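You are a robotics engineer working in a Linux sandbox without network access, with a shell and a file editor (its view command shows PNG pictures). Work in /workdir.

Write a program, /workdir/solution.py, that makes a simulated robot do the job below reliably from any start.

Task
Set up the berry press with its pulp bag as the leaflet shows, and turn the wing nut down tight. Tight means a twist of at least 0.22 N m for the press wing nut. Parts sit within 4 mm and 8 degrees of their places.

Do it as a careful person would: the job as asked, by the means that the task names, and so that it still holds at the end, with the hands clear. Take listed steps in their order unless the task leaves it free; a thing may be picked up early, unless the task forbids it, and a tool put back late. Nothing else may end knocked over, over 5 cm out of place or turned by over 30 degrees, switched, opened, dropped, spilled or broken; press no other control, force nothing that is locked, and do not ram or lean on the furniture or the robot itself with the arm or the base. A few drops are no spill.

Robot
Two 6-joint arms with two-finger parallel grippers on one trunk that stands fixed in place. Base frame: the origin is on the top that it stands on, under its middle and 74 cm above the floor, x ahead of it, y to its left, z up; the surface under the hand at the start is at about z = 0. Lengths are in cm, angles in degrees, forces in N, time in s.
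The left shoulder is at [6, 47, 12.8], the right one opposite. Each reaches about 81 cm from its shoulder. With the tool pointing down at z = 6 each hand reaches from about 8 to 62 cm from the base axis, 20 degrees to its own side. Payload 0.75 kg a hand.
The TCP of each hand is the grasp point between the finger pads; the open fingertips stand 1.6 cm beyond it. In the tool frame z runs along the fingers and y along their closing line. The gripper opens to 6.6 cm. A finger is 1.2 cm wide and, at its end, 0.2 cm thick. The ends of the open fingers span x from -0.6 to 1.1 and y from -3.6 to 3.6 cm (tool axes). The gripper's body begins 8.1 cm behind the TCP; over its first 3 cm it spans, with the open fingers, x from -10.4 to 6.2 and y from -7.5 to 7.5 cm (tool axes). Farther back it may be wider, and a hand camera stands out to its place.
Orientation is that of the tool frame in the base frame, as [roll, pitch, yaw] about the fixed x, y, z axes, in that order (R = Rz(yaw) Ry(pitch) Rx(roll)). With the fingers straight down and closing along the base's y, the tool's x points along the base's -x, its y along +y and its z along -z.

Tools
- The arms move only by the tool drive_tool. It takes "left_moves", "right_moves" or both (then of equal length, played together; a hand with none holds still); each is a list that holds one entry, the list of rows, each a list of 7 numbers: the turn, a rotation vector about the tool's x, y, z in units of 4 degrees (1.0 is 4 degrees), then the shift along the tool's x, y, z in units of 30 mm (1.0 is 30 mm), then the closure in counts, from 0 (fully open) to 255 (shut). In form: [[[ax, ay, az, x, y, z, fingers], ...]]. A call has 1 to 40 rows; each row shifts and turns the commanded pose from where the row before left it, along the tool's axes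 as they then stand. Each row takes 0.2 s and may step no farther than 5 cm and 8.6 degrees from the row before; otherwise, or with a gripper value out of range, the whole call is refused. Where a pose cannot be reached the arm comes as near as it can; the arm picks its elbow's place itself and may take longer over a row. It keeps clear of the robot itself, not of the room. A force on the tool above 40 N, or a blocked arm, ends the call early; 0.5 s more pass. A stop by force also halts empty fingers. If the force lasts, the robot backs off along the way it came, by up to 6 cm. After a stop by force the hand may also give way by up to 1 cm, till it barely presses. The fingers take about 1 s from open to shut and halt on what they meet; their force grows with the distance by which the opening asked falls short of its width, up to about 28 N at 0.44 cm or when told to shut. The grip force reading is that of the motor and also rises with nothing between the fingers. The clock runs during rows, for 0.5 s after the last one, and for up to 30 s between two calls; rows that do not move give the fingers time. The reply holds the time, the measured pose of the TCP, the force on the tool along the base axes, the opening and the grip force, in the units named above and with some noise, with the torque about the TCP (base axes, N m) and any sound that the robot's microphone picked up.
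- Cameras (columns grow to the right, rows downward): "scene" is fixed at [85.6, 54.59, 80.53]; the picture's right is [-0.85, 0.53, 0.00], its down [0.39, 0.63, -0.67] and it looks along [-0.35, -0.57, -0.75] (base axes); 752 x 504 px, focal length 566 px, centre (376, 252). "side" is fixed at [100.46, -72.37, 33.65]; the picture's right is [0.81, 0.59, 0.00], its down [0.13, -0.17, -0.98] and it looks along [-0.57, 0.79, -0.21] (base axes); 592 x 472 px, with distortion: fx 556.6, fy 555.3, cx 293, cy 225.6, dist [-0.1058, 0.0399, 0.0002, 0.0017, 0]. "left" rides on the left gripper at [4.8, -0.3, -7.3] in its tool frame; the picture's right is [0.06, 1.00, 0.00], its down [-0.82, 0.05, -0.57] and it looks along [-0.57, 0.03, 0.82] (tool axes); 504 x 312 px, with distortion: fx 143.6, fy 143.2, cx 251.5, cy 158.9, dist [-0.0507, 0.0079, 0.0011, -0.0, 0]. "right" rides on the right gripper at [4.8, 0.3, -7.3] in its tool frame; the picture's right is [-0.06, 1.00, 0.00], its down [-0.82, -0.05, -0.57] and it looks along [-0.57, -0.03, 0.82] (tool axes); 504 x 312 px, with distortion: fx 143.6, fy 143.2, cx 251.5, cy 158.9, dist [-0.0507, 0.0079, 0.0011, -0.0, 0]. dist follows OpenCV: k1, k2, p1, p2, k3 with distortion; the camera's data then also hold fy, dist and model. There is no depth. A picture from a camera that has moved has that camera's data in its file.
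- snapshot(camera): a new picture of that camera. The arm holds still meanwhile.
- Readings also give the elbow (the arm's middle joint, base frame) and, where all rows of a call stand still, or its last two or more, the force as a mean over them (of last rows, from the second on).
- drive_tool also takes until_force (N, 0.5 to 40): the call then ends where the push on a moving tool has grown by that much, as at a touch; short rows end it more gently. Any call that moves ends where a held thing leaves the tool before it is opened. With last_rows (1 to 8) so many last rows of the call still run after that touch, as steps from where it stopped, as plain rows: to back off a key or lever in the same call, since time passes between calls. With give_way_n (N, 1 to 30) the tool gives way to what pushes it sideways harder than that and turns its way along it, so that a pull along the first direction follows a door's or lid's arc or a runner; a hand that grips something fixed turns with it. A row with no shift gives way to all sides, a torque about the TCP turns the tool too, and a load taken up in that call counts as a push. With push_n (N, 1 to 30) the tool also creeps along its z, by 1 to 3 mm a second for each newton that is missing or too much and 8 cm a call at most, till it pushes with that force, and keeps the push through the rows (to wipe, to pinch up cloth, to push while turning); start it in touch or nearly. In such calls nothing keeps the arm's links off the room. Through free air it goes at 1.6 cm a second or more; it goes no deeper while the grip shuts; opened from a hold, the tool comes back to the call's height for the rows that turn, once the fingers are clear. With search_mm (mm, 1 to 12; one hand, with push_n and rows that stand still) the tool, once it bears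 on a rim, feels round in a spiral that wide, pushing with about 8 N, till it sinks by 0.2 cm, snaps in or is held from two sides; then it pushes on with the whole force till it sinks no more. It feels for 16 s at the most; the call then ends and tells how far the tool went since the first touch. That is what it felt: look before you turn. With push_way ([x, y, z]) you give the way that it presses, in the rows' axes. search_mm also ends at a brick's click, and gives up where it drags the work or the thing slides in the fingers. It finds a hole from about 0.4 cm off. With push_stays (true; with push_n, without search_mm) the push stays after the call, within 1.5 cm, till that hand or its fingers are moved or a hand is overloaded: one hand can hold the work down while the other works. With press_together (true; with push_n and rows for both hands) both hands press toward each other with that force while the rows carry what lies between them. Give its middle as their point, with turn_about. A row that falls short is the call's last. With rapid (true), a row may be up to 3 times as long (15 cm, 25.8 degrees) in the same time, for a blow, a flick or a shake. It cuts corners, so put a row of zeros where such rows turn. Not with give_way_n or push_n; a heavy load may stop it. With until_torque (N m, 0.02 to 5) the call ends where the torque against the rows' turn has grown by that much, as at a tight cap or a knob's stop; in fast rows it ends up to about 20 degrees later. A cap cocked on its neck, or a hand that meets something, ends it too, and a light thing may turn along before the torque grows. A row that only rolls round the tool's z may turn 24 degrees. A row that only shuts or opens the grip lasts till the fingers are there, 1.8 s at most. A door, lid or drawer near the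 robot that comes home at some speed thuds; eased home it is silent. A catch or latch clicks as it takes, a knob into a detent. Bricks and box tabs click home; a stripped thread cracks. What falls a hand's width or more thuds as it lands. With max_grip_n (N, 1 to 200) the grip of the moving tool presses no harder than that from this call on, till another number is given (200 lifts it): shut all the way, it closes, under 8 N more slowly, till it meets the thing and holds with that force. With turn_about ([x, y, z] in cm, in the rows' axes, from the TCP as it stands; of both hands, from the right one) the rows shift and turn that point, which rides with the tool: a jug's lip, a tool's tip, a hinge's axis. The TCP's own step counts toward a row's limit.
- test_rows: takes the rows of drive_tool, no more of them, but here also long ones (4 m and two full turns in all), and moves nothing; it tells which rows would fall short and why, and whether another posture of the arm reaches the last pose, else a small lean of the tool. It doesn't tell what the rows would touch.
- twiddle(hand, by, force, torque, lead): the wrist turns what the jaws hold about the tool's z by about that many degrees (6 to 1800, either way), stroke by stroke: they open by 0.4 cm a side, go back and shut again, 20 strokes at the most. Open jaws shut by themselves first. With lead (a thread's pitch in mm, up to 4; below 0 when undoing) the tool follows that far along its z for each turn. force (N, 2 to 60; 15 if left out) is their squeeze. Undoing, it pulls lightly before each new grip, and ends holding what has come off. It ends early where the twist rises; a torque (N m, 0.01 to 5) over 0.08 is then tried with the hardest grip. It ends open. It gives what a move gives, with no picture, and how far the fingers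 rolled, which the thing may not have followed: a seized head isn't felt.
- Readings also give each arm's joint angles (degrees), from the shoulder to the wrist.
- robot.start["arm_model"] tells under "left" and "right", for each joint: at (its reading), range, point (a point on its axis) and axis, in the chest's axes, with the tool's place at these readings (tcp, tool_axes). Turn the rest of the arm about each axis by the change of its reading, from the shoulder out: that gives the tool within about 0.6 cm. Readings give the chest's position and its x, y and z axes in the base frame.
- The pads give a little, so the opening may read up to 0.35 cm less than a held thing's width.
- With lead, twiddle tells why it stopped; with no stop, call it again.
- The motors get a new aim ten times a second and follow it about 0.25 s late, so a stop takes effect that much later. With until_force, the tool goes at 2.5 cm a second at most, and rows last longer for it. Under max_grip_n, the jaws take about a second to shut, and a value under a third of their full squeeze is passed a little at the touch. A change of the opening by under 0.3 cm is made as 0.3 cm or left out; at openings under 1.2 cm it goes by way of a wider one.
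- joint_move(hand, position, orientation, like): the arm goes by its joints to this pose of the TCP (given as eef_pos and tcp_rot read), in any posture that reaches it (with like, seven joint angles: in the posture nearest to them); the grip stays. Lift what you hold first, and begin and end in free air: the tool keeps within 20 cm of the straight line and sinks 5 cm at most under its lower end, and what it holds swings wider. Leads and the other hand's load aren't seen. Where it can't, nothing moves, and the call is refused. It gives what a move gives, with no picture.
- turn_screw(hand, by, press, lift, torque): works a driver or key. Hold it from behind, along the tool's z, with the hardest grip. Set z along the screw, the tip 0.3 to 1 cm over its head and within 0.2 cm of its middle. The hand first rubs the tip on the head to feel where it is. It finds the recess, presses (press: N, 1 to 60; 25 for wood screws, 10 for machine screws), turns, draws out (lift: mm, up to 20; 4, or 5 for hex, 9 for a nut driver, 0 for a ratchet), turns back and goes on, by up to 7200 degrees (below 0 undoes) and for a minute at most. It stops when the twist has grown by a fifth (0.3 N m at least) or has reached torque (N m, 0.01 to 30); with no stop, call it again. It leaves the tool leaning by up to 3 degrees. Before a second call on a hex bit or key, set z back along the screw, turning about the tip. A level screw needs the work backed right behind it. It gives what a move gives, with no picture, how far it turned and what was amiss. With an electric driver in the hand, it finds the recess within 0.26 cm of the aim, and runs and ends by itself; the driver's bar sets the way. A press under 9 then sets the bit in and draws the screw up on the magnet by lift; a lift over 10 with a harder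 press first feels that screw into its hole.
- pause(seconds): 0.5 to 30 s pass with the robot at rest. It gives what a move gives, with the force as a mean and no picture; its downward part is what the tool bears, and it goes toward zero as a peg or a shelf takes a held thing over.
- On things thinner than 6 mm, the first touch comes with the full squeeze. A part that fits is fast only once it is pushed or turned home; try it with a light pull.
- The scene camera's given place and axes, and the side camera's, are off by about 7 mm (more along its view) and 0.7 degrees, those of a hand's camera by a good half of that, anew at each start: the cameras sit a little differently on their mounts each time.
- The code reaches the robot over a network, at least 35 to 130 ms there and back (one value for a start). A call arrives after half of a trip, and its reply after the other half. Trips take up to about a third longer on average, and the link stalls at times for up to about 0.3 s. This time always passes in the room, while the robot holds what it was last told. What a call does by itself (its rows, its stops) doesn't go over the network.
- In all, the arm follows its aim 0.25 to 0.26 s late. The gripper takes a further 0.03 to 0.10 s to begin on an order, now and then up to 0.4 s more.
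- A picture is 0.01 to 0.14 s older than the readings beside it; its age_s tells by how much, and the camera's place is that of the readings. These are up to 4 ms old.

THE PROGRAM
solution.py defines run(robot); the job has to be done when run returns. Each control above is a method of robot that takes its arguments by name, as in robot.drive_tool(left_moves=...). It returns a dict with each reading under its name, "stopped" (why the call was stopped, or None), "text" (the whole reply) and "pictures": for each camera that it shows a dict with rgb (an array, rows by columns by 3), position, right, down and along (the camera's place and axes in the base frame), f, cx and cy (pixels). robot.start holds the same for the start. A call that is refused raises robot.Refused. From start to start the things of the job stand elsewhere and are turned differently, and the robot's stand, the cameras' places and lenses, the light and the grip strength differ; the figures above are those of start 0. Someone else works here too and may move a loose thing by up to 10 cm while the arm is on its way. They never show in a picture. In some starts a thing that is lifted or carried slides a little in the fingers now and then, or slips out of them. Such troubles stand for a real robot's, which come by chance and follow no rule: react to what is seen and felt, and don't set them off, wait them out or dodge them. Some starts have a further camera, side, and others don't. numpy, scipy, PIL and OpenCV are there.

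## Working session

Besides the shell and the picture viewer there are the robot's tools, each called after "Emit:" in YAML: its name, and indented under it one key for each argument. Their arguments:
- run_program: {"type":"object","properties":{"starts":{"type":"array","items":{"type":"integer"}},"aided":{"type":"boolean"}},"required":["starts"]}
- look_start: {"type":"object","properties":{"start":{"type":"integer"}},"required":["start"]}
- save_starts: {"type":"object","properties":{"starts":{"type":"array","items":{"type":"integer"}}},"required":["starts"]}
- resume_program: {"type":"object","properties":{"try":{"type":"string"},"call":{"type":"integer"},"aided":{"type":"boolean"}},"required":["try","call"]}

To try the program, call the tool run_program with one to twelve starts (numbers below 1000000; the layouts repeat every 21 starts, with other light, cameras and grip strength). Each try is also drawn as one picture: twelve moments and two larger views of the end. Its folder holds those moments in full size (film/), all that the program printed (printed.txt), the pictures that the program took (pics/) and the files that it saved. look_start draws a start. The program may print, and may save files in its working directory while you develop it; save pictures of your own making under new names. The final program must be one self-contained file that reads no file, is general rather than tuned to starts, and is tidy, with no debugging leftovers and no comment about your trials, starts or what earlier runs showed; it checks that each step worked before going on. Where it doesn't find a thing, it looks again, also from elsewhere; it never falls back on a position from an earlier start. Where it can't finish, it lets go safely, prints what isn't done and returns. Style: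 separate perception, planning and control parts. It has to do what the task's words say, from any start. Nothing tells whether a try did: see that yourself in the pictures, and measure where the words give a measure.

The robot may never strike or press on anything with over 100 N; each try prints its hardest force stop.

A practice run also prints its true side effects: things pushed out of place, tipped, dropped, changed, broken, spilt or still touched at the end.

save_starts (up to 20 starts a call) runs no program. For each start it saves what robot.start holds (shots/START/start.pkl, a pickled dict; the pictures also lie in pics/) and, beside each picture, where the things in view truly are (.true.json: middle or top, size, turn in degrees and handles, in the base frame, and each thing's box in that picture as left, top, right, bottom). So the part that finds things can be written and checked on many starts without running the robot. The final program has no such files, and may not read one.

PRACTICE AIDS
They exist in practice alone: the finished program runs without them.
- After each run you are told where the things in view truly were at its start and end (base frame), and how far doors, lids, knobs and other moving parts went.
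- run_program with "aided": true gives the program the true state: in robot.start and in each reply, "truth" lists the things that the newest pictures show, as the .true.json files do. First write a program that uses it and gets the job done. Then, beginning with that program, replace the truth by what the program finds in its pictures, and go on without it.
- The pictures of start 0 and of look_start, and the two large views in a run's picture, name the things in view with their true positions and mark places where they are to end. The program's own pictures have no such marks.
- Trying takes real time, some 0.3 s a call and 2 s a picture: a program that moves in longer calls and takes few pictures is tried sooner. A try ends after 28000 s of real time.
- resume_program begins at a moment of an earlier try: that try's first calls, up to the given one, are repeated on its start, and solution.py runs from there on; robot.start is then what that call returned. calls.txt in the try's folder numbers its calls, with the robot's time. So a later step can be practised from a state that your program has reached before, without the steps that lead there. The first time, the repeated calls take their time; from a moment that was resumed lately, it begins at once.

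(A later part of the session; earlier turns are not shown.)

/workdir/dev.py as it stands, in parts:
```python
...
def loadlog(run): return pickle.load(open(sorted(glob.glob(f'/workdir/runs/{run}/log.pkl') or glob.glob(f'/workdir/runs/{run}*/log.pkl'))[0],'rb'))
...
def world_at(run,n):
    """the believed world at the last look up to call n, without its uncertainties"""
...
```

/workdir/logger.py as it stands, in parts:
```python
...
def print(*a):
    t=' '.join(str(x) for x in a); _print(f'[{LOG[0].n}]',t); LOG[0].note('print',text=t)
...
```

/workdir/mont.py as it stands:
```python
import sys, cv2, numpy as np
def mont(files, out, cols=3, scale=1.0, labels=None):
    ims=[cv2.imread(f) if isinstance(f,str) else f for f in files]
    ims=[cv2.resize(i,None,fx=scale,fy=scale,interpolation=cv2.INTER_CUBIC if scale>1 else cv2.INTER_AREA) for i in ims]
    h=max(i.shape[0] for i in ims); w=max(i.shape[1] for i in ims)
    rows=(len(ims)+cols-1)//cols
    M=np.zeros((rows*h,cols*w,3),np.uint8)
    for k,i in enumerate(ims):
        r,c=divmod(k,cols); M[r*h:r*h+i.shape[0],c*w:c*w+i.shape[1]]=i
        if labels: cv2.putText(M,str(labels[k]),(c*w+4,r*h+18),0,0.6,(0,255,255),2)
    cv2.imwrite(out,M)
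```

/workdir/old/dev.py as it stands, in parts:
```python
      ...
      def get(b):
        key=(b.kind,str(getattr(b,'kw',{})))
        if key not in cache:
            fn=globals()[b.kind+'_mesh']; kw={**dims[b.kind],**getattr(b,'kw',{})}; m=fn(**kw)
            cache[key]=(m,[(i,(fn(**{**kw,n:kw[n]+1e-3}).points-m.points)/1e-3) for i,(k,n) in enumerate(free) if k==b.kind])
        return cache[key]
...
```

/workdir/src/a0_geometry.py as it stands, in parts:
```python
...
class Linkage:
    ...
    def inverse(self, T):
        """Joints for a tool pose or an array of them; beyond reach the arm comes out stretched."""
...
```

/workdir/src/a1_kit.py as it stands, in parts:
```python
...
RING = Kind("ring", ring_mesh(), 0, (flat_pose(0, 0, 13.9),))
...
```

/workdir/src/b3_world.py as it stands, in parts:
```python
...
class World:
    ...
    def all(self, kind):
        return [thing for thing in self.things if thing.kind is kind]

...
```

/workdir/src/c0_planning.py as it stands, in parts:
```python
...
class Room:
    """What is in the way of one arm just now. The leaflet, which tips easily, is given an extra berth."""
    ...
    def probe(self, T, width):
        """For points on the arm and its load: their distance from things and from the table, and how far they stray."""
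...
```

Emit:
run_program:
  starts: [100,101,102,103,104,105,106,107,108,109,110,111]
  aided: true

```text
start 100: the program ran to its end; ended at 1239 s after 1034 calls; force stops 0; side effects: none; picture: runs/037_start100/film.png
truly, at the start (base frame, cm): berry press base middle [42.0, 1.0, 9.3], turned 94.0 degrees; drain grate middle [59.9, -10.0, 2.2], turned -148.0 degrees; berry pulp bag middle [57.8, -30.8, 2.9], turned 27.0 degrees; slatted press drum middle [41.3, -18.7, 4.4], turned 177.0 degrees; half-round press plate middle [33.6, 17.4, 2.5], turned 94.0 degrees; press block middle [38.0, 27.0, 1.9], turned 96.0 degrees; half-round press plate middle [44.9, 19.1, 2.5], turned -65.0 degrees; press block middle [34.9, 35.2, 1.8], turned 135.0 degrees; press yoke middle [60.9, 17.0, 2.2], turned -94.0 degrees; thrust ring middle [54.7, 1.0, 1.4], turned 0.0 degrees; press wing nut middle [60.1, 35.7, 2.3], turned -79.0 degrees; leaflet middle [20.2, -0.7, 14.2], turned 94.0 degrees; project board middle [36.6, 0.6, 0.5], turned 94.0 degrees
truly, at the end (base frame, cm): berry press base middle [42.0, 1.0, 9.3], turned 94.0 degrees; berry pulp bag middle [42.1, 1.0, 6.3], turned 103.0 degrees; slatted press drum middle [42.0, 1.0, 7.2], turned 86.0 degrees; half-round press plate middle [39.4, 0.8, 9.9], turned 95.0 degrees; press block middle [42.2, -1.0, 11.9], turned -85.0 degrees; half-round press plate middle [44.5, 1.2, 9.9], turned -85.0 degrees; press block middle [41.7, 3.1, 11.9], turned 95.0 degrees; press yoke middle [41.9, 1.0, 13.6], turned -85.0 degrees; thrust ring middle [41.9, 1.1, 15.4], turned -1.0 degrees; press wing nut middle [42.0, 1.0, 17.3], turned -128.0 degrees; leaflet middle [20.2, -0.7, 14.2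], turned 94.0 degrees; project board middle [36.5, 0.6, 0.5], turned 94.0 degrees
[1034] The press is set up and its wing nut is tight.

start 101: the program ran to its end; ended at 1413 s after 1102 calls; force stops 0; side effects: none; picture: runs/037_start101/film.png
truly, at the start (base frame, cm): berry press base middle [43.2, 0.4, 9.3], turned 95.0 degrees; drain grate middle [57.5, -9.9, 2.2], turned 95.0 degrees; berry pulp bag middle [55.8, -32.4, 2.9], turned 83.0 degrees; slatted press drum middle [42.4, -19.5, 4.4], turned -81.0 degrees; half-round press plate middle [34.7, 16.8, 2.5], turned 95.0 degrees; press block middle [39.0, 26.4, 1.9], turned 97.0 degrees; half-round press plate middle [44.9, 17.6, 2.5], turned -85.0 degrees; press block middle [35.5, 32.7, 1.9], turned -61.0 degrees; press yoke middle [62.4, 17.4, 2.2], turned -97.0 degrees; thrust ring middle [62.4, 3.8, 1.4], turned 7.0 degrees; press wing nut middle [28.0, 30.5, 2.3], turned -74.0 degrees; leaflet middle [21.4, -1.3, 14.2], turned 95.0 degrees; project board middle [37.7, 0.0, 0.5], turned 95.0 degrees
truly, at the end (base frame, cm): berry press base middle [43.3, 0.4, 9.3], turned 94.0 degrees; berry pulp bag middle [43.2, 0.2, 6.3], turned 85.0 degrees; slatted press drum middle [43.4, 0.4, 7.2], turned -109.0 degrees; half-round press plate middle [40.7, 0.2, 9.9], turned 95.0 degrees; press block middle [43.3, 2.5, 11.9], turned -85.0 degrees; half-round press plate middle [46.1, 0.6, 9.9], turned -85.0 degrees; press block middle [43.5, -1.7, 11.9], turned -85.0 degrees; press yoke middle [43.3, 0.4, 13.6], turned -87.0 degrees; thrust ring middle [43.4, 0.4, 15.4], turned -39.0 degrees; press wing nut middle [43.3, 0.4, 17.3], turned -139.0 degrees; leaflet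 middle [21.2, -1.3, 14.2], turned 94.0 degrees; project board middle [37.7, 0.0, 0.5], turned 95.0 degrees
[194] Setback: the right hand is empty
[204]  find drum True was 0.00 moved 37.3 [-27.7  10.6   6.2] tilt 90
[204]     match 0.57 err 0.8 true tilt 90 z 7.1
[209] Setback: the drum isn't where it was
[218]  find drum True was 0.28 moved 6.5 [-20.8   8.6   6.2] tilt 90
[218]     match 0.53 err 0.9 true tilt 90 z 7.1
[299]  find plate True was 0.05 moved 9.2 [10.5 -7.  -0.1] tilt 0
[299]     match 0.71 err 0.8 true tilt 0 z 2.5
[299] Setback: the plate isn't where it was
[324] Setback: the left hand is empty
[334]  find plate True was 0.00 moved 3.0 [10.5 -7.  -0.1] tilt 0
[334]     match 0.72 err 0.7 true tilt 0 z 2.5
[1102] The press is set up and its wing nut is tight.

start 102: the program ran to its end; ended at 1186 s after 1008 calls; force stops 0; side effects: none; picture: runs/037_start102/film.png
truly, at the start (base frame, cm): berry press base middle [43.2, 4.1, 9.3], turned 93.0 degrees; drain grate middle [60.9, 0.3, 2.2], turned -129.0 degrees; berry pulp bag middle [58.2, -27.7, 2.9], turned -89.0 degrees; slatted press drum middle [42.0, -15.6, 4.4], turned -113.0 degrees; half-round press plate middle [35.2, 20.7, 2.5], turned 93.0 degrees; press block middle [28.6, 29.7, 1.9], turned 93.0 degrees; half-round press plate middle [45.4, 21.3, 2.5], turned -87.0 degrees; press block middle [46.9, 38.0, 1.9], turned 136.0 degrees; press yoke middle [54.8, 22.5, 2.2], turned -142.0 degrees; thrust ring middle [46.4, 30.4, 1.4], turned 54.0 degrees; press wing nut middle [60.0, 37.7, 2.3], turned -99.0 degrees; leaflet middle [21.4, 2.9, 14.2], turned 93.0 degrees; project board middle [37.7, 3.8, 0.5], turned 93.0 degrees
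truly, at the end (base frame, cm): berry press base middle [43.2, 4.1, 9.3], turned 93.0 degrees; berry pulp bag middle [43.1, 4.0, 6.3], turned -66.0 degrees; slatted press drum middle [43.1, 4.1, 7.2], turned 176.0 degrees; half-round press plate middle [40.7, 4.0, 9.9], turned 93.0 degrees; press block middle [43.3, 2.1, 11.9], turned -87.0 degrees; half-round press plate middle [45.9, 4.3, 9.9], turned -86.0 degrees; press block middle [43.0, 6.2, 11.9], turned -86.0 degrees; press yoke middle [43.1, 4.1, 13.6], turned -87.0 degrees; thrust ring middle [43.2, 4.1, 15.4], turned 12.0 degrees; press wing nut middle [43.2, 4.1, 17.3], turned -117.0 degrees; project board middle [37.7, 3.8, 0.5], turned 93.0 degrees; leaflet middle [21.4, 2.9, 14.2], turned 93.0 degrees
[1008] The press is set up and its wing nut is tight.

start 103: the program ran to its end; ended at 1334 s after 1106 calls; force stops 0; side effects: none; picture: runs/037_start103/film.png
truly, at the start (base frame, cm): berry press base middle [42.5, 3.0, 9.3], turned 96.0 degrees; drain grate middle [60.5, 2.9, 2.2], turned -38.0 degrees; berry pulp bag middle [57.7, -18.6, 2.9], turned 176.0 degrees; slatted press drum middle [41.4, -18.3, 4.4], turned 96.0 degrees; half-round press plate middle [33.5, 19.1, 2.5], turned 96.0 degrees; press block middle [37.5, 28.8, 1.9], turned 98.0 degrees; half-round press plate middle [43.7, 20.2, 2.5], turned -84.0 degrees; press block middle [45.1, 36.2, 1.9], turned -8.0 degrees; press yoke middle [55.6, 24.4, 2.2], turned -153.0 degrees; thrust ring middle [57.5, 14.5, 1.4], turned 137.0 degrees; press wing nut middle [54.7, 36.7, 2.3], turned -121.0 degrees; leaflet middle [20.7, 0.5, 14.2], turned 96.0 degrees; project board middle [37.0, 2.4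, 0.5], turned 96.0 degrees
truly, at the end (base frame, cm): berry press base middle [42.6, 2.9, 9.3], turned 95.0 degrees; berry pulp bag middle [42.4, 3.1, 6.3], turned 135.0 degrees; slatted press drum middle [42.4, 2.9, 7.2], turned 13.0 degrees; half-round press plate middle [39.9, 2.8, 9.9], turned 95.0 degrees; press block middle [42.7, 0.9, 11.9], turned -85.0 degrees; half-round press plate middle [45.2, 3.3, 9.9], turned -85.0 degrees; press block middle [42.2, 5.1, 11.9], turned -86.0 degrees; press yoke middle [42.5, 3.0, 13.6], turned 96.0 degrees; thrust ring middle [42.5, 3.0, 15.4], turned 122.0 degrees; press wing nut middle [42.6, 2.9, 17.3], turned -112.0 degrees; project board middle [37.0, 2.4, 0.5], turned 96.0 degrees; leaflet middle [20.7, 0.5, 14.2], turned 96.0 degrees
[1106] The press is set up and its wing nut is tight.

start 104: the program ran to its end; ended at 1372 s after 1064 calls; force stops 0; side effects: none; picture: runs/037_start104/film.png
truly, at the start (base frame, cm): berry press base middle [46.2, -3.1, 9.3], turned 84.0 degrees; drain grate middle [62.8, -7.1, 2.2], turned 148.0 degrees; berry pulp bag middle [55.4, -34.0, 2.9], turned -34.0 degrees; slatted press drum middle [40.7, -23.7, 4.4], turned 84.0 degrees; half-round press plate middle [40.8, 14.5, 2.5], turned 84.0 degrees; press block middle [46.8, 23.2, 1.9], turned 86.0 degrees; half-round press plate middle [51.0, 13.5, 2.5], turned -96.0 degrees; press block middle [39.1, 26.4, 1.9], turned 160.0 degrees; press yoke middle [63.2, 27.4, 2.2], turned -24.0 degrees; thrust ring middle [67.0, 20.6, 1.4], turned 21.0 degrees; press wing nut middle [46.7, 27.3, 2.3], turned -3.0 degrees; leaflet middle [24.4, -1.0, 14.2], turned 84.0 degrees; project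 board middle [40.7, -2.6, 0.5], turned 84.0 degrees
truly, at the end (base frame, cm): berry press base middle [46.3, -3.1, 9.3], turned 84.0 degrees; berry pulp bag middle [46.2, -3.4, 6.3], turned 28.0 degrees; slatted press drum middle [46.3, -3.1, 7.2], turned 55.0 degrees; half-round press plate middle [43.6, -2.9, 9.9], turned 84.0 degrees; press block middle [46.0, -5.3, 11.9], turned -96.0 degrees; half-round press plate middle [48.9, -3.4, 9.9], turned -96.0 degrees; press block middle [46.5, -1.0, 11.9], turned -96.0 degrees; press yoke middle [46.3, -3.0, 13.6], turned -96.0 degrees; thrust ring middle [46.2, -3.0, 15.4], turned -17.0 degrees; press wing nut middle [46.3, -3.1, 17.3], turned -79.0 degrees; leaflet middle [24.5, -1.0, 14.2], turned 84.0 degrees; project board middle [40.8, -2.6, 0.5], turned 84.0 degrees
[1064] The press is set up and its wing nut is tight.

start 105: the program ran to its end; ended at 1237 s after 988 calls; force stops 0; side effects: none; picture: runs/037_start105/film.png
truly, at the start (base frame, cm): berry press base middle [40.2, -1.3, 9.3], turned 87.0 degrees; drain grate middle [53.1, -13.5, 2.2], turned 87.0 degrees; berry pulp bag middle [51.0, -31.5, 2.9], turned 25.0 degrees; slatted press drum middle [35.6, -22.1, 4.4], turned 87.0 degrees; half-round press plate middle [33.9, 16.0, 2.5], turned 87.0 degrees; press block middle [39.5, 25.0, 1.9], turned 89.0 degrees; half-round press plate middle [52.3, 15.6, 2.5], turned 103.0 degrees; press block middle [29.7, 29.8, 1.9], turned -81.0 degrees; press yoke middle [57.2, -2.7, 2.2], turned 30.0 degrees; thrust ring middle [41.1, 31.1, 1.4], turned -81.0 degrees; press wing nut middle [50.6, 34.9, 1.7], turned -98.0 degrees; leaflet middle [18.3, -0.2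, 14.2], turned 87.0 degrees; project board middle [34.7, -1.0, 0.5], turned 87.0 degrees
truly, at the end (base frame, cm): berry press base middle [40.2, -1.3, 9.3], turned 87.0 degrees; berry pulp bag middle [40.2, -1.4, 6.3], turned -11.0 degrees; slatted press drum middle [40.1, -1.3, 7.2], turned 27.0 degrees; half-round press plate middle [42.7, -1.5, 9.9], turned -93.0 degrees; press block middle [40.2, 0.8, 11.9], turned -93.0 degrees; half-round press plate middle [37.5, -1.2, 9.9], turned 87.0 degrees; press block middle [40.0, -3.3, 11.9], turned 87.0 degrees; press yoke middle [40.1, -1.4, 13.6], turned 87.0 degrees; thrust ring middle [40.1, -1.3, 15.4], turned -57.0 degrees; press wing nut middle [40.2, -1.3, 17.3], turned 53.0 degrees; project board middle [34.7, -1.0, 0.5], turned 87.0 degrees; leaflet middle [18.3, -0.2, 14.2], turned 87.0 degrees
[988] The press is set up and its wing nut is tight.

start 106: the program ran to its end; ended at 1533 s after 1248 calls; force stops 0; side effects: none; picture: runs/037_start106/film.png
truly, at the start (base frame, cm): berry press base middle [51.0, 1.3, 9.3], turned 97.0 degrees; drain grate middle [62.5, -12.2, 2.2], turned 100.0 degrees; berry pulp bag middle [63.2, -32.5, 2.7], turned -7.0 degrees; slatted press drum middle [50.0, -20.0, 4.4], turned 97.0 degrees; half-round press plate middle [41.9, 17.3, 2.5], turned 97.0 degrees; press block middle [45.8, 27.1, 1.9], turned 99.0 degrees; half-round press plate middle [64.8, 21.4, 2.5], turned -29.0 degrees; press block middle [46.4, 36.5, 1.7], turned 4.0 degrees; press yoke middle [59.5, 32.5, 2.2], turned -145.0 degrees; thrust ring middle [53.4, 15.1, 1.4], turned -121.0 degrees; press wing nut middle [36.2, 32.6, 2.3], turned 107.0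 degrees; leaflet middle [29.2, -1.3, 14.2], turned 97.0 degrees; project board middle [45.5, 0.6, 0.5], turned 97.0 degrees
truly, at the end (base frame, cm): berry press base middle [51.0, 1.3, 9.3], turned 97.0 degrees; berry pulp bag middle [51.0, 1.1, 6.3], turned 47.0 degrees; slatted press drum middle [51.1, 1.3, 7.2], turned 36.0 degrees; half-round press plate middle [48.4, 0.9, 9.9], turned 97.0 degrees; press block middle [51.2, -0.8, 11.9], turned -83.0 degrees; half-round press plate middle [53.7, 1.6, 9.9], turned -83.0 degrees; press block middle [50.7, 3.4, 11.9], turned 97.0 degrees; press yoke middle [51.1, 1.2, 13.6], turned -83.0 degrees; thrust ring middle [51.1, 1.2, 15.4], turned -79.0 degrees; press wing nut middle [51.0, 1.3, 17.3], turned 92.0 degrees; leaflet middle [29.3, -1.3, 14.2], turned 97.0 degrees; project board middle [45.5, 0.6, 0.5], turned 97.0 degrees
[1248] The press is set up and its wing nut is tight.

start 107: the program ran to its end; ended at 1535 s after 1230 calls; force stops 0; side effects: none; picture: runs/037_start107/film.png
truly, at the start (base frame, cm): berry press base middle [39.8, -0.5, 9.3], turned 84.0 degrees; drain grate middle [51.9, -13.4, 2.2], turned 84.0 degrees; berry pulp bag middle [48.4, -35.5, 2.9], turned -170.0 degrees; slatted press drum middle [34.0, -21.0, 4.4], turned 84.0 degrees; half-round press plate middle [34.6, 17.2, 2.5], turned 84.0 degrees; press block middle [40.7, 25.8, 1.9], turned 86.0 degrees; half-round press plate middle [45.2, 34.6, 2.3], turned -102.0 degrees; press block middle [58.0, 20.3, 1.9], turned 90.0 degrees; press yoke middle [46.8, 17.0, 2.2], turned -101.0 degrees; thrust ring middle [58.7, -1.0, 1.4], turned -81.0 degrees; press wing nut middle [56.2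, 33.7, 1.8], turned -76.0 degrees; leaflet middle [18.0, 2.0, 14.2], turned 84.0 degrees; project board middle [34.3, 0.1, 0.5], turned 84.0 degrees
truly, at the end (base frame, cm): berry press base middle [39.8, -0.5, 9.3], turned 83.0 degrees; berry pulp bag middle [39.9, -0.6, 6.3], turned 47.0 degrees; slatted press drum middle [39.7, -0.4, 7.2], turned 78.0 degrees; half-round press plate middle [42.5, -0.7, 9.9], turned -96.0 degrees; press block middle [39.6, -2.6, 11.9], turned -96.0 degrees; half-round press plate middle [37.1, -0.1, 9.9], turned 84.0 degrees; press block middle [40.2, 1.6, 11.9], turned 83.0 degrees; press yoke middle [39.7, -0.4, 13.6], turned -97.0 degrees; thrust ring middle [39.8, -0.6, 15.4], turned -34.0 degrees; press wing nut middle [39.8, -0.5, 17.3], turned -117.0 degrees; leaflet middle [18.0, 2.0, 14.2], turned 84.0 degrees; project board middle [34.3, 0.1, 0.5], turned 84.0 degrees
[153]  find bag True was 0.07 moved 6.9 [-11.7  -7.8  -0. ] tilt 0
[153]     match 0.58 err 0.1 true tilt 0 z 2.9
[153] Setback: the bag isn't where it was
[765] Setback: the left hand is empty
[775]  find nut True was 0.00 moved 17.3 [ 39.6 -20.3   0.3] tilt 92
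[775]     match 0.51 err 0.4 true tilt 90 z 1.3
[1230] The press is set up and its wing nut is tight.

start 108: the program ran to its end; ended at 857 s after 686 calls; force stops 0; side effects: none; picture: runs/037_start108/film.png
truly, at the start (base frame, cm): berry press base middle [40.7, 0.8, 9.3], turned 93.0 degrees; drain grate middle [54.9, -10.0, 2.2], turned 93.0 degrees; berry pulp bag middle [60.0, -25.3, 2.9], turned 92.0 degrees; slatted press drum middle [40.6, -25.4, 4.4], turned 153.0 degrees; half-round press plate middle [32.7, 17.3, 2.5], turned 93.0 degrees; press block middle [37.3, 26.8, 1.9], turned 95.0 degrees; half-round press plate middle [42.9, 17.9, 2.5], turned -87.0 degrees; press block middle [26.1, 29.7, 1.9], turned 19.0 degrees; press yoke middle [54.0, 20.7, 2.2], turned -6.0 degrees; thrust ring middle [62.8, -0.2, 1.0], turned -90.0 degrees; press wing nut middle [58.9, 27.4, 2.3], turned 161.0 degrees; leaflet middle [18.9, -0.5, 14.2], turned 93.0 degrees; project board middle [35.2, 0.5, 0.5], turned 93.0 degrees
truly, at the end (base frame, cm): berry press base middle [40.7, 0.7, 9.3], turned 93.0 degrees; berry pulp bag middle [40.7, 0.5, 6.3], turned 165.0 degrees; slatted press drum middle [40.8, 0.7, 7.2], turned 90.0 degrees; half-round press plate middle [38.1, 0.5, 9.9], turned 94.0 degrees; press block middle [40.5, 2.8, 11.9], turned -86.0 degrees; half-round press plate middle [43.3, 0.9, 9.9], turned -86.0 degrees; press block middle [40.8, -1.3, 11.9], turned 94.0 degrees; press yoke middle [40.6, 0.8, 13.6], turned -87.0 degrees; thrust ring middle [62.8, -0.2, 1.0], turned -90.0 degrees; press wing nut middle [59.0, 27.4, 2.3], turned 161.0 degrees; project board middle [35.2, 0.5, 0.5], turned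 93.0 degrees; leaflet middle [18.9, -0.5, 14.2], turned 93.0 degrees
[625] Setback: the right hand is blocked
[634] Setback: the ring is out of reach
[638] Setback: the ring is out of reach
[644] Setback: the ring is out of reach
[648] Setback: the ring is out of reach
[652] Setback: the ring is out of reach
[658] Setback: the ring is out of reach
[662] Setback: the ring is out of reach
[666] Setback: the ring is out of reach
[672] Setback: the ring is out of reach
[676] Setback: the ring is out of reach
[680] Setback: the ring is out of reach
[686] Giving up: couldn't seat the ring
[686] Not done: the ring isn't in its place; the nut isn't in its place; the nut isn't tight

start 109: the program ran to its end; ended at 1248 s after 1034 calls; force stops 0; side effects: none; picture: runs/037_start109/film.png
truly, at the start (base frame, cm): berry press base middle [41.3, -2.0, 9.3], turned 91.0 degrees; drain grate middle [54.9, -13.3, 2.2], turned 91.0 degrees; berry pulp bag middle [58.0, -27.9, 2.9], turned -178.0 degrees; slatted press drum middle [38.1, -23.0, 4.4], turned 91.0 degrees; half-round press plate middle [33.9, 14.9, 2.5], turned 91.0 degrees; press block middle [38.9, 24.2, 1.9], turned 93.0 degrees; half-round press plate middle [44.1, 15.1, 2.5], turned -89.0 degrees; press block middle [57.8, 23.3, 1.9], turned 91.0 degrees; press yoke middle [60.0, 16.6, 2.2], turned -136.0 degrees; thrust ring middle [54.8, -3.3, 1.4], turned -38.0 degrees; press wing nut middle [55.2, 27.7, 2.3], turned 173.0 degrees; leaflet middle [19.4, -2.3, 14.2], turned 91.0 degrees; project board middle [35.8, -2.0, 0.5], turned 91.0 degrees
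truly, at the end (base frame, cm): berry press base middle [41.3, -2.0, 9.3], turned 90.0 degrees; berry pulp bag middle [41.3, -1.9, 6.3], turned -91.0 degrees; slatted press drum middle [41.4, -2.0, 7.2], turned 33.0 degrees; half-round press plate middle [38.6, -2.0, 9.9], turned 90.0 degrees; press block middle [41.2, -4.0, 11.9], turned 91.0 degrees; half-round press plate middle [44.0, -1.9, 9.9], turned -89.0 degrees; press block middle [41.2, 0.2, 11.9], turned 91.0 degrees; press yoke middle [41.3, -1.9, 13.6], turned -89.0 degrees; thrust ring middle [41.3, -2.0, 15.4], turned -21.0 degrees; press wing nut middle [41.3, -2.0, 17.3], turned 68.0 degrees; project board middle [35.8, -2.1, 0.5], turned 91.0 degrees; leaflet middle [19.4, -2.3, 14.2], turned 91.0 degrees
[273]  find plate True was 0.08 moved 8.6 [ 9.9 -5.6 -0. ] tilt 0
[273]     match 0.71 err 0.3 true tilt 0 z 2.5
[273] Setback: the plate isn't where it was
[1034] The press is set up and its wing nut is tight.

start 110: the program ran to its end; ended at 1293 s after 1064 calls; force stops 0; side effects: none; picture: runs/037_start110/film.png
truly, at the start (base frame, cm): berry press base middle [43.2, -4.7, 9.3], turned 98.0 degrees; drain grate middle [62.2, -13.3, 2.2], turned -153.0 degrees; berry pulp bag middle [62.2, -33.5, 2.9], turned -148.0 degrees; slatted press drum middle [42.8, -26.0, 4.4], turned 98.0 degrees; half-round press plate middle [33.6, 11.0, 2.5], turned 98.0 degrees; press block middle [37.3, 20.9, 1.9], turned 100.0 degrees; half-round press plate middle [43.7, 12.5, 2.5], turned -82.0 degrees; press block middle [36.1, 28.2, 1.9], turned -92.0 degrees; press yoke middle [57.5, 28.3, 2.2], turned -80.0 degrees; thrust ring middle [63.5, 14.1, 0.5], turned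 -49.0 degrees; press wing nut middle [46.7, 24.7, 2.3], turned 17.0 degrees; leaflet middle [21.5, -8.0, 14.2], turned 98.0 degrees; project board middle [37.7, -5.6, 0.5], turned 98.0 degrees
truly, at the end (base frame, cm): berry press base middle [43.1, -4.8, 9.3], turned 98.0 degrees; berry pulp bag middle [43.0, -5.0, 6.3], turned -113.0 degrees; slatted press drum middle [43.0, -4.7, 7.2], turned 12.0 degrees; half-round press plate middle [40.5, -5.2, 9.9], turned 98.0 degrees; press block middle [43.3, -6.9, 11.9], turned 99.0 degrees; half-round press plate middle [45.7, -4.4, 9.9], turned -82.0 degrees; press block middle [42.8, -2.7, 11.9], turned -81.0 degrees; press yoke middle [43.2, -4.7, 13.6], turned -82.0 degrees; thrust ring middle [43.2, -4.7, 15.4], turned -132.0 degrees; press wing nut middle [43.1, -4.8, 17.3], turned -137.0 degrees; leaflet middle [21.5, -8.0, 14.2], turned 98.0 degrees; project board middle [37.7, -5.6, 0.5], turned 98.0 degrees
[96]  find bag True was 0.07 moved 6.5 [-24.7 -13.9  -0.1] tilt 0
[96]     match 0.70 err 0.4 true tilt 0 z 2.9
[96] Setback: the bag isn't where it was
[1064] The press is set up and its wing nut is tight.

start 111: the program ran to its end; ended at 1409 s after 1147 calls; force stops 0; side effects: none; picture: runs/037_start111/film.png
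truly, at the start (base frame, cm): berry press base middle [43.3, -4.3, 9.3], turned 83.0 degrees; drain grate middle [60.4, -5.7, 2.2], turned 151.0 degrees; berry pulp bag middle [51.2, -34.2, 2.9], turned -83.0 degrees; slatted press drum middle [37.1, -24.6, 4.4], turned 83.0 degrees; half-round press plate middle [38.4, 13.5, 2.5], turned 83.0 degrees; press block middle [44.7, 22.0, 1.9], turned 85.0 degrees; half-round press plate middle [48.5, 12.2, 2.5], turned -97.0 degrees; press block middle [34.8, 26.7, 1.9], turned -163.0 degrees; press yoke middle [61.7, 20.9, 2.2], turned 19.0 degrees; thrust ring middle [53.6, 25.6, 1.4], turned -158.0 degrees; press wing nut middle [64.1, 6.9, 2.3], turned -122.0 degrees; leaflet middle [21.6, -1.4, 14.2], turned 83.0 degrees; project board middle [37.8, -3.5, 0.5], turned 83.0 degrees
truly, at the end (base frame, cm): berry press base middle [43.3, -4.3, 9.3], turned 82.0 degrees; berry pulp bag middle [43.3, -4.3, 6.3], turned -88.0 degrees; slatted press drum middle [43.1, -4.2, 7.2], turned 62.0 degrees; half-round press plate middle [40.5, -4.0, 9.9], turned 83.0 degrees; press block middle [43.0, -6.4, 11.9], turned -97.0 degrees; half-round press plate middle [45.8, -4.6, 9.9], turned -97.0 degrees; press block middle [43.5, -2.3, 11.9], turned -97.0 degrees; press yoke middle [43.3, -4.2, 13.6], turned -98.0 degrees; thrust ring middle [43.4, -4.3, 15.4], turned -107.0 degrees; press wing nut middle [43.3, -4.3, 17.3], turned -144.0 degrees; project board middle [37.8, -3.6, 0.5], turned 83.0 degrees; leaflet middle [21.6, -1.5, 14.2], turned 83.0 degrees
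[92]  find bag True was 0.04 moved 8.2 [-20.5 -11.7  -0. ] tilt 0
[92]     match 0.70 err 0.4 true tilt 0 z 2.9
[92] Setback: the bag isn't where it was
[1147] The press is set up and its wing nut is tight.
```

```bash
cd /workdir && export OMP_NUM_THREADS=1 OPENBLAS_NUM_THREADS=1; python ck.py 037; python mv.py 037 | awk 'NF>1'; python tl.py 037_start108 605 640 ring; python tl.py 036_start3 640 700 ring | grep -A12 "grasp ring"; cat show.py
```

```text
037_start100  ba 0.10 dr 0.01 pl 0.03 pl 0.13 bl 0.11 bl 0.15 yo 0.12 ri 0.17 nu 0.01 | grasps 10 air 0 setb 0 finds 0 strokes 13 0.46 z 14.93
037_start101  ba 0.22 dr 0.10/t180 pl 0.03 pl 0.18 bl 0.15 bl 0.05 yo 0.06 ri 0.14 nu 0.01 | grasps 15 air 1 setb 4 finds 6 strokes 14 0.47 z 14.95
037_start102  ba 0.14 dr 0.10 pl 0.13 pl 0.10 bl 0.10 bl 0.09 yo 0.12 ri 0.10 nu 0.01 | grasps 10 air 0 setb 0 finds 0 strokes 16 0.45 z 14.93
037_start103  ba 0.28 dr 0.20 pl 0.15 pl 0.17 bl 0.12 bl 0.24 yo 0.15 ri 0.17 nu 0.01 | grasps 11 air 0 setb 0 finds 0 strokes 15 0.44 z 14.94
037_start104  ba 0.32 dr 0.01 pl 0.11 pl 0.03 bl 0.14 bl 0.02 yo 0.12 ri 0.17 nu 0.01 | grasps 11 air 1 setb 0 finds 0 strokes 15 0.47 z 14.92
037_start105  gr 0.14 ba 0.10 dr 0.10 pl 0.14 pl 0.08 bl 0.11 bl 0.13 yo 0.15 ri 0.14 nu 0.01 | grasps 10 air 0 setb 0 finds 0 strokes 13 0.45 z 14.98
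037_start106  gr 0.10 ba 0.20 dr 0.10 pl 0.08 pl 0.09 bl 0.06 bl 0.05 yo 0.15 ri 0.17 nu 0.01 | grasps 13 air 1 setb 0 finds 0 strokes 13 0.51 z 14.97
037_start107  gr 0.10 ba 0.14 dr 0.14 pl 0.15 pl 0.12 bl 0.06 bl 0.15 yo 0.15 ri 0.14 nu 0.01 | grasps 14 air 1 setb 2 finds 3 strokes 18 0.44 z 14.96
037_start108  ba 0.20 dr 0.10 pl 0.07 pl 0.07 bl 0.09 bl 0.10 yo 0.15 ri 26.34/t22!! nu 35.67!! | grasps 9 air 0 setb 12 finds 0 strokes 0 
037_start109  ba 0.10 dr 0.10 pl 0.07 pl 0.12 bl 0.14 bl 0.14 yo 0.12 ri 0.10 nu 0.01 | grasps 12 air 1 setb 1 finds 1 strokes 13 0.45 z 14.95
037_start110  gr 0.03 ba 0.22 dr 0.14 pl 0.04 pl 0.04 bl 0.10 bl 0.02 yo 0.15 ri 0.17 nu 0.01 | grasps 12 air 1 setb 1 finds 1 strokes 13 0.45 z 14.9
037_start111  gr 0.10 ba 0.00 dr 0.22 pl 0.21 pl 0.12 bl 0.02 bl 0.12 yo 0.12 ri 0.14 nu 0.01 | grasps 13 air 1 setb 1 finds 1 strokes 17 0.46 z 14.94
037_start101 714-721 [grasp nut left] board 53.8/1
037_start108 470-477 [grasp block left] board 54.4/-1
037_start111 377-384 [grasp block left] board 53.0/1
605 l [40.89  1.19 17.29] lag [-0.07  0.03 -0.26] F [ 2 -2 -3] w 4.28
608 LOOK ['left', 'scene', 'side']  ring 0.72 [63.13 -1.1   0.57] tilt 21.9 err [ 0.51 -0.88  0.03  0.   -0.09]
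609 l [42.51 31.88 26.32] lag [-0.1  0.1  0. ] F [ 9 -4  4] w 4.28
610 l [42.46 31.9  26.3 ] lag [-0.15  0.12 -0.02] F [10 -4  6] w 6.6
614 LOOK ['scene', 'side', 'left', 'right']  ring 0.7 [63.13 -1.11  0.57] tilt 21.9 err [ 0.51 -0.89  0.03  0.   -0.09]
614 # grasp ring right cost 2.6 skew 0 base lean 63
615 r [ 41.96 -33.79  26.13] lag [0.07 0.1  0.12] F [1 1 1] w 5.0
616 r [61.48 -3.05  5.  ] lag [0.22 0.16 0.43] F [-11 -10   1] w 5.0
619 LOOK ['right', 'scene', 'side']  ring 0.68 [62.91 -1.11  0.43] tilt 31.2 err [ 0.37 -0.85 -0.14  0.    9.24]
620 r [62.26 -2.17  4.24] lag [0.18 0.07 1.5 ] F [-10  -8   6] w 5.0
621 r [61.96 -2.08  4.12] lag [-0.1   0.15  1.35] F [-18 -13   8] w 5.0
622 r [62.19 -2.19  4.73] lag [0.14 0.05 1.97] F [-17 -14  11] w 5.0
623 r [62.1  -2.05  3.76] lag [0.05 0.19 1.  ] F [-9 -8 10] w 5.0
624 r [61.99 -2.12  4.31] lag [-0.05  0.13  1.55] F [-23 -18  12] w 5.0
625 r [62.09 -2.22  4.81] lag [ 0.1  -0.1   0.51] F [-3 -4  2] w 5.0
625 # Setback: the right hand is blocked
625 # recover
626 r [62.09 -2.22  4.81] lag [ 0.11 -0.1   0.51] F [-2 -3  0] w 5.0
627 r [61.88 -2.31  3.87] lag [-0.19 -0.06 -1.44] F [-2 -1 -4] w 5.0
628 r [61.06 -3.04  8.47] lag [-0.12  0.14 -0.41] F [20 17  1] w 5.0
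629 r [ 41.87 -34.    25.97] lag [-0.06 -0.13  0.06] F [9 4 5] w 5.0
630 r [ 41.84 -34.01  25.96] lag [-0.09 -0.14  0.04] F [-2 -2 -2] w 6.6
634 LOOK ['scene', 'side', 'left', 'right']  ring 0.67 [62.92 -1.1   0.44] tilt 30.9 err [ 0.37 -0.84 -0.13  0.    8.92]
634 # Setback: the ring is out of reach
634 # recover
638 LOOK ['scene', 'side', 'left', 'right']  ring 0.68 [62.93 -1.1   0.44] tilt 30.6 err [ 0.38 -0.83 -0.13  0.    8.63]
638 # Setback: the ring is out of reach
638 # recover
"""show.py run n,n,n [scale] [size]: overlays for the snapshots with these call numbers (n or n:camera = the next look from n on)"""
from dev import *
L=loadlog(sys.argv[1]); sc=float(sys.argv[3]) if len(sys.argv)>3 else 2; size=int(sys.argv[4]) if len(sys.argv)>4 else 240
KINDS=[t.kind for t in World(Still(0)).things]; calls={d['n']:d for name,k,d in L if name!='note'}; ims=[]; labels=[]
for a in sys.argv[2].split(','):
    n,_,cam=a.partition(':'); side='left'
    for name,k,d in L:
        if k=='drive': side=d['side']
        vs=[v for v in d['views'] if v[0]>=int(n) and (not cam or v[1].startswith(cam) or cam=='h' and v[1] in('left','right'))] if k=='look' else []
        if vs: break
    if not vs: continue
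    n,c,T=vs[0]; v=View(pic(calls[n]['pictures'][c]),[T]); B=[Body(kind.mesh,[t[0]],kind is not BOARD) for kind,t in zip(KINDS,d['things']) if t[1]]
    for H,wd in d['hands'].values(): B+=[Body(PALM,[H],False)]+[Body(m,[H@pose((0,s*wd/2,0))],m is FINGERS[s][0]) for s in (1,-1) for m in FINGERS[s]]
    if size==0: ims.append(draw(v,B,sc))
    elif c in d['hands']: ims.append(draw(v,B,sc,(252-size/2,max(0,120-size/2),size,size),gain=1.2))
    else: ims.append(draw(v,B,sc*1.5,around(v,d['hands'][side][0][:3,3]-2*UP,size/1.5),gain=1.2))
    labels.append(f'{n} {c}')
mont(ims,'tmp/a.png',max(1,min(len(ims),int(1600/ims[0].shape[1]))),1.0,labels)
```

```bash
cd /workdir && export OMP_NUM_THREADS=1 OPENBLAS_NUM_THREADS=1; python show.py 037_start108 617:h,617:sc,617:si 2.2 240
```

```text
(no output)
```

View /workdir/tmp/a.png

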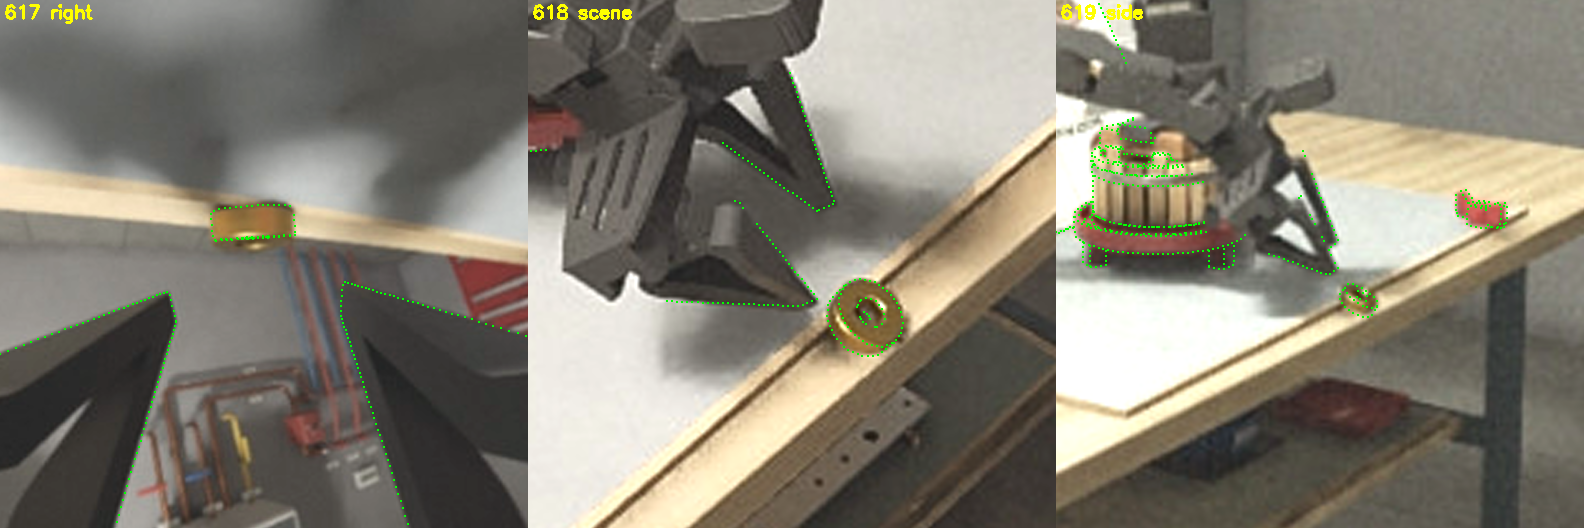

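```bash
cd /workdir && export OMP_NUM_THREADS=1 OPENBLAS_NUM_THREADS=1; cat > /tmp/a.py <<'EOF'
import sys; sys.path.insert(0,'/workdir')
from dev import *
w,j=world_at('037_start108',619); h=w.hands['right']; t=w.all(RING)[0]; room=Room(w,h,t)
for name,k,d in loadlog('037_start108'):
    if 615<=d['n']<=628:
        if k=='drive':
            g,hh,s=room.probe(d['tool'],5); print('    want q',h.linkage.inverse(d['want']).round(1),'gap',g.min().round(1),'height',hh.min().round(1))
        elif name=='drive_tool': print(d['n'],d['right_joint angles'],d['right_force'],d.get('text','')[:200])
EOF
python /tmp/a.py; python tl.py 036_start3 0 2000 ring | grep -A8 "grasp ring"
```

```text
615 [19.1, -4.1, 0.0, 87.9, 4.4, 81.5, -16.2] [0.8, 0.9, 0.9] 
    want q [ 18.1  -4.3  87.8   3.8  83.3 -16.1] gap 10.6 height 24.7
616 [37.9, 50.8, 0.0, 52.8, 9.5, 30.6, 2.9] [-10.9, -9.7, 0.8] 
    want q [36.9 50.1 54.7  9.5 31.1  2.1] gap 1.3 height 3.0
620 [38.0, 69.0, 0.0, 14.5, 6.0, 60.1, 7.4] [-10.0, -8.3, 5.6] 
    want q [37.  68.9 16.8  6.1 60.3  6.9] gap 1.2 height 3.1
621 [38.1, 68.0, 0.0, 16.5, 6.4, 59.5, 7.3] [-17.6, -13.3, 7.6] 
    want q [37.  68.7 17.1  6.1 60.2  7. ] gap 1.2 height 2.9
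622 [38.1, 68.0, 0.0, 15.5, 5.9, 59.8, 7.3] [-17.0, -14.3, 10.7] 
    want q [37.  68.5 17.4  6.1 60.   6.9] gap 1.2 height 3.6
623 [38.1, 68.0, 0.0, 17.3, 6.4, 58.3, 7.0] [-8.9, -7.7, 9.8] 
    want q [37.  68.4 17.7  6.1 59.9  6.9] gap 1.2 height 2.6
624 [38.1, 68.0, 0.0, 16.1, 6.4, 59.7, 7.0] [-23.2, -17.8, 12.3] 
    want q [37.  68.3 17.9  6.1 59.8  6.9] gap 1.2 height 3.1
625 [38.1, 68.0, 0.0, 15.4, 6.1, 60.2, 7.1] [-3.0, -3.8, 1.8] 
    want q [37.1 65.9 20.2  6.4 58.9  6.7] gap 1.2 height 3.6
626 [38.1, 68.0, 0.0, 15.4, 6.1, 60.2, 7.1] [-2.2, -3.4, 0.1] 
    want q [37.1 65.9 20.2  6.4 58.9  6.7] gap 1.3 height 3.6
627 [38.1, 67.7, 0.0, 17.3, 6.1, 59.6, 7.1] [-2.4, -1.4, -4.4] 
    want q [37.1 66.  18.2  5.9 60.6  6.9] gap 1.2 height 2.4
628 [38.0, 58.6, 0.0, 26.8, 6.3, 58.5, 6.6] [20.5, 17.3, 0.7] 
    want q [36.9 57.4 28.3  6.1 59.1  6.4] gap 1.3 height 6.4
598 # grasp ring right cost 2.3 skew 0 base lean 72
599 r [ 41.73 -33.91  25.87] lag [-0.23 -0.09  0.02] F [-4 -2 -4] w 5.0
600 r [60.06 -2.54  3.94] lag [-0.32  0.24 -0.42] F [-10 -11   2] w 5.0
603 LOOK ['right', 'scene', 'side']  ring 0.6 [63.14 -1.31  0.53] tilt 19.2 err [ 0.51 -1.1   0.    0.   -2.76]
604 r [61.51 -1.51  2.17] lag [-0.47  0.44 -0.39] F [ -9 -11   5] w 5.0
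605 r [61.59 -1.5   2.24] lag [-0.38  0.47 -0.32] F [ 2  2 -5] w 5.0
606 r [61.78 -1.77  2.25] lag [-0.19  0.18 -0.31] F [ 3  3 -4] w 5.0
607 r [61.79 -1.82  2.23] lag [-0.18  0.15 -0.33] F [ 2  3 -7] w 5.0
608 r [61.79 -1.82  2.28] lag [-0.18  0.14 -0.27] F [-2 -1 -6] w 5.0
```

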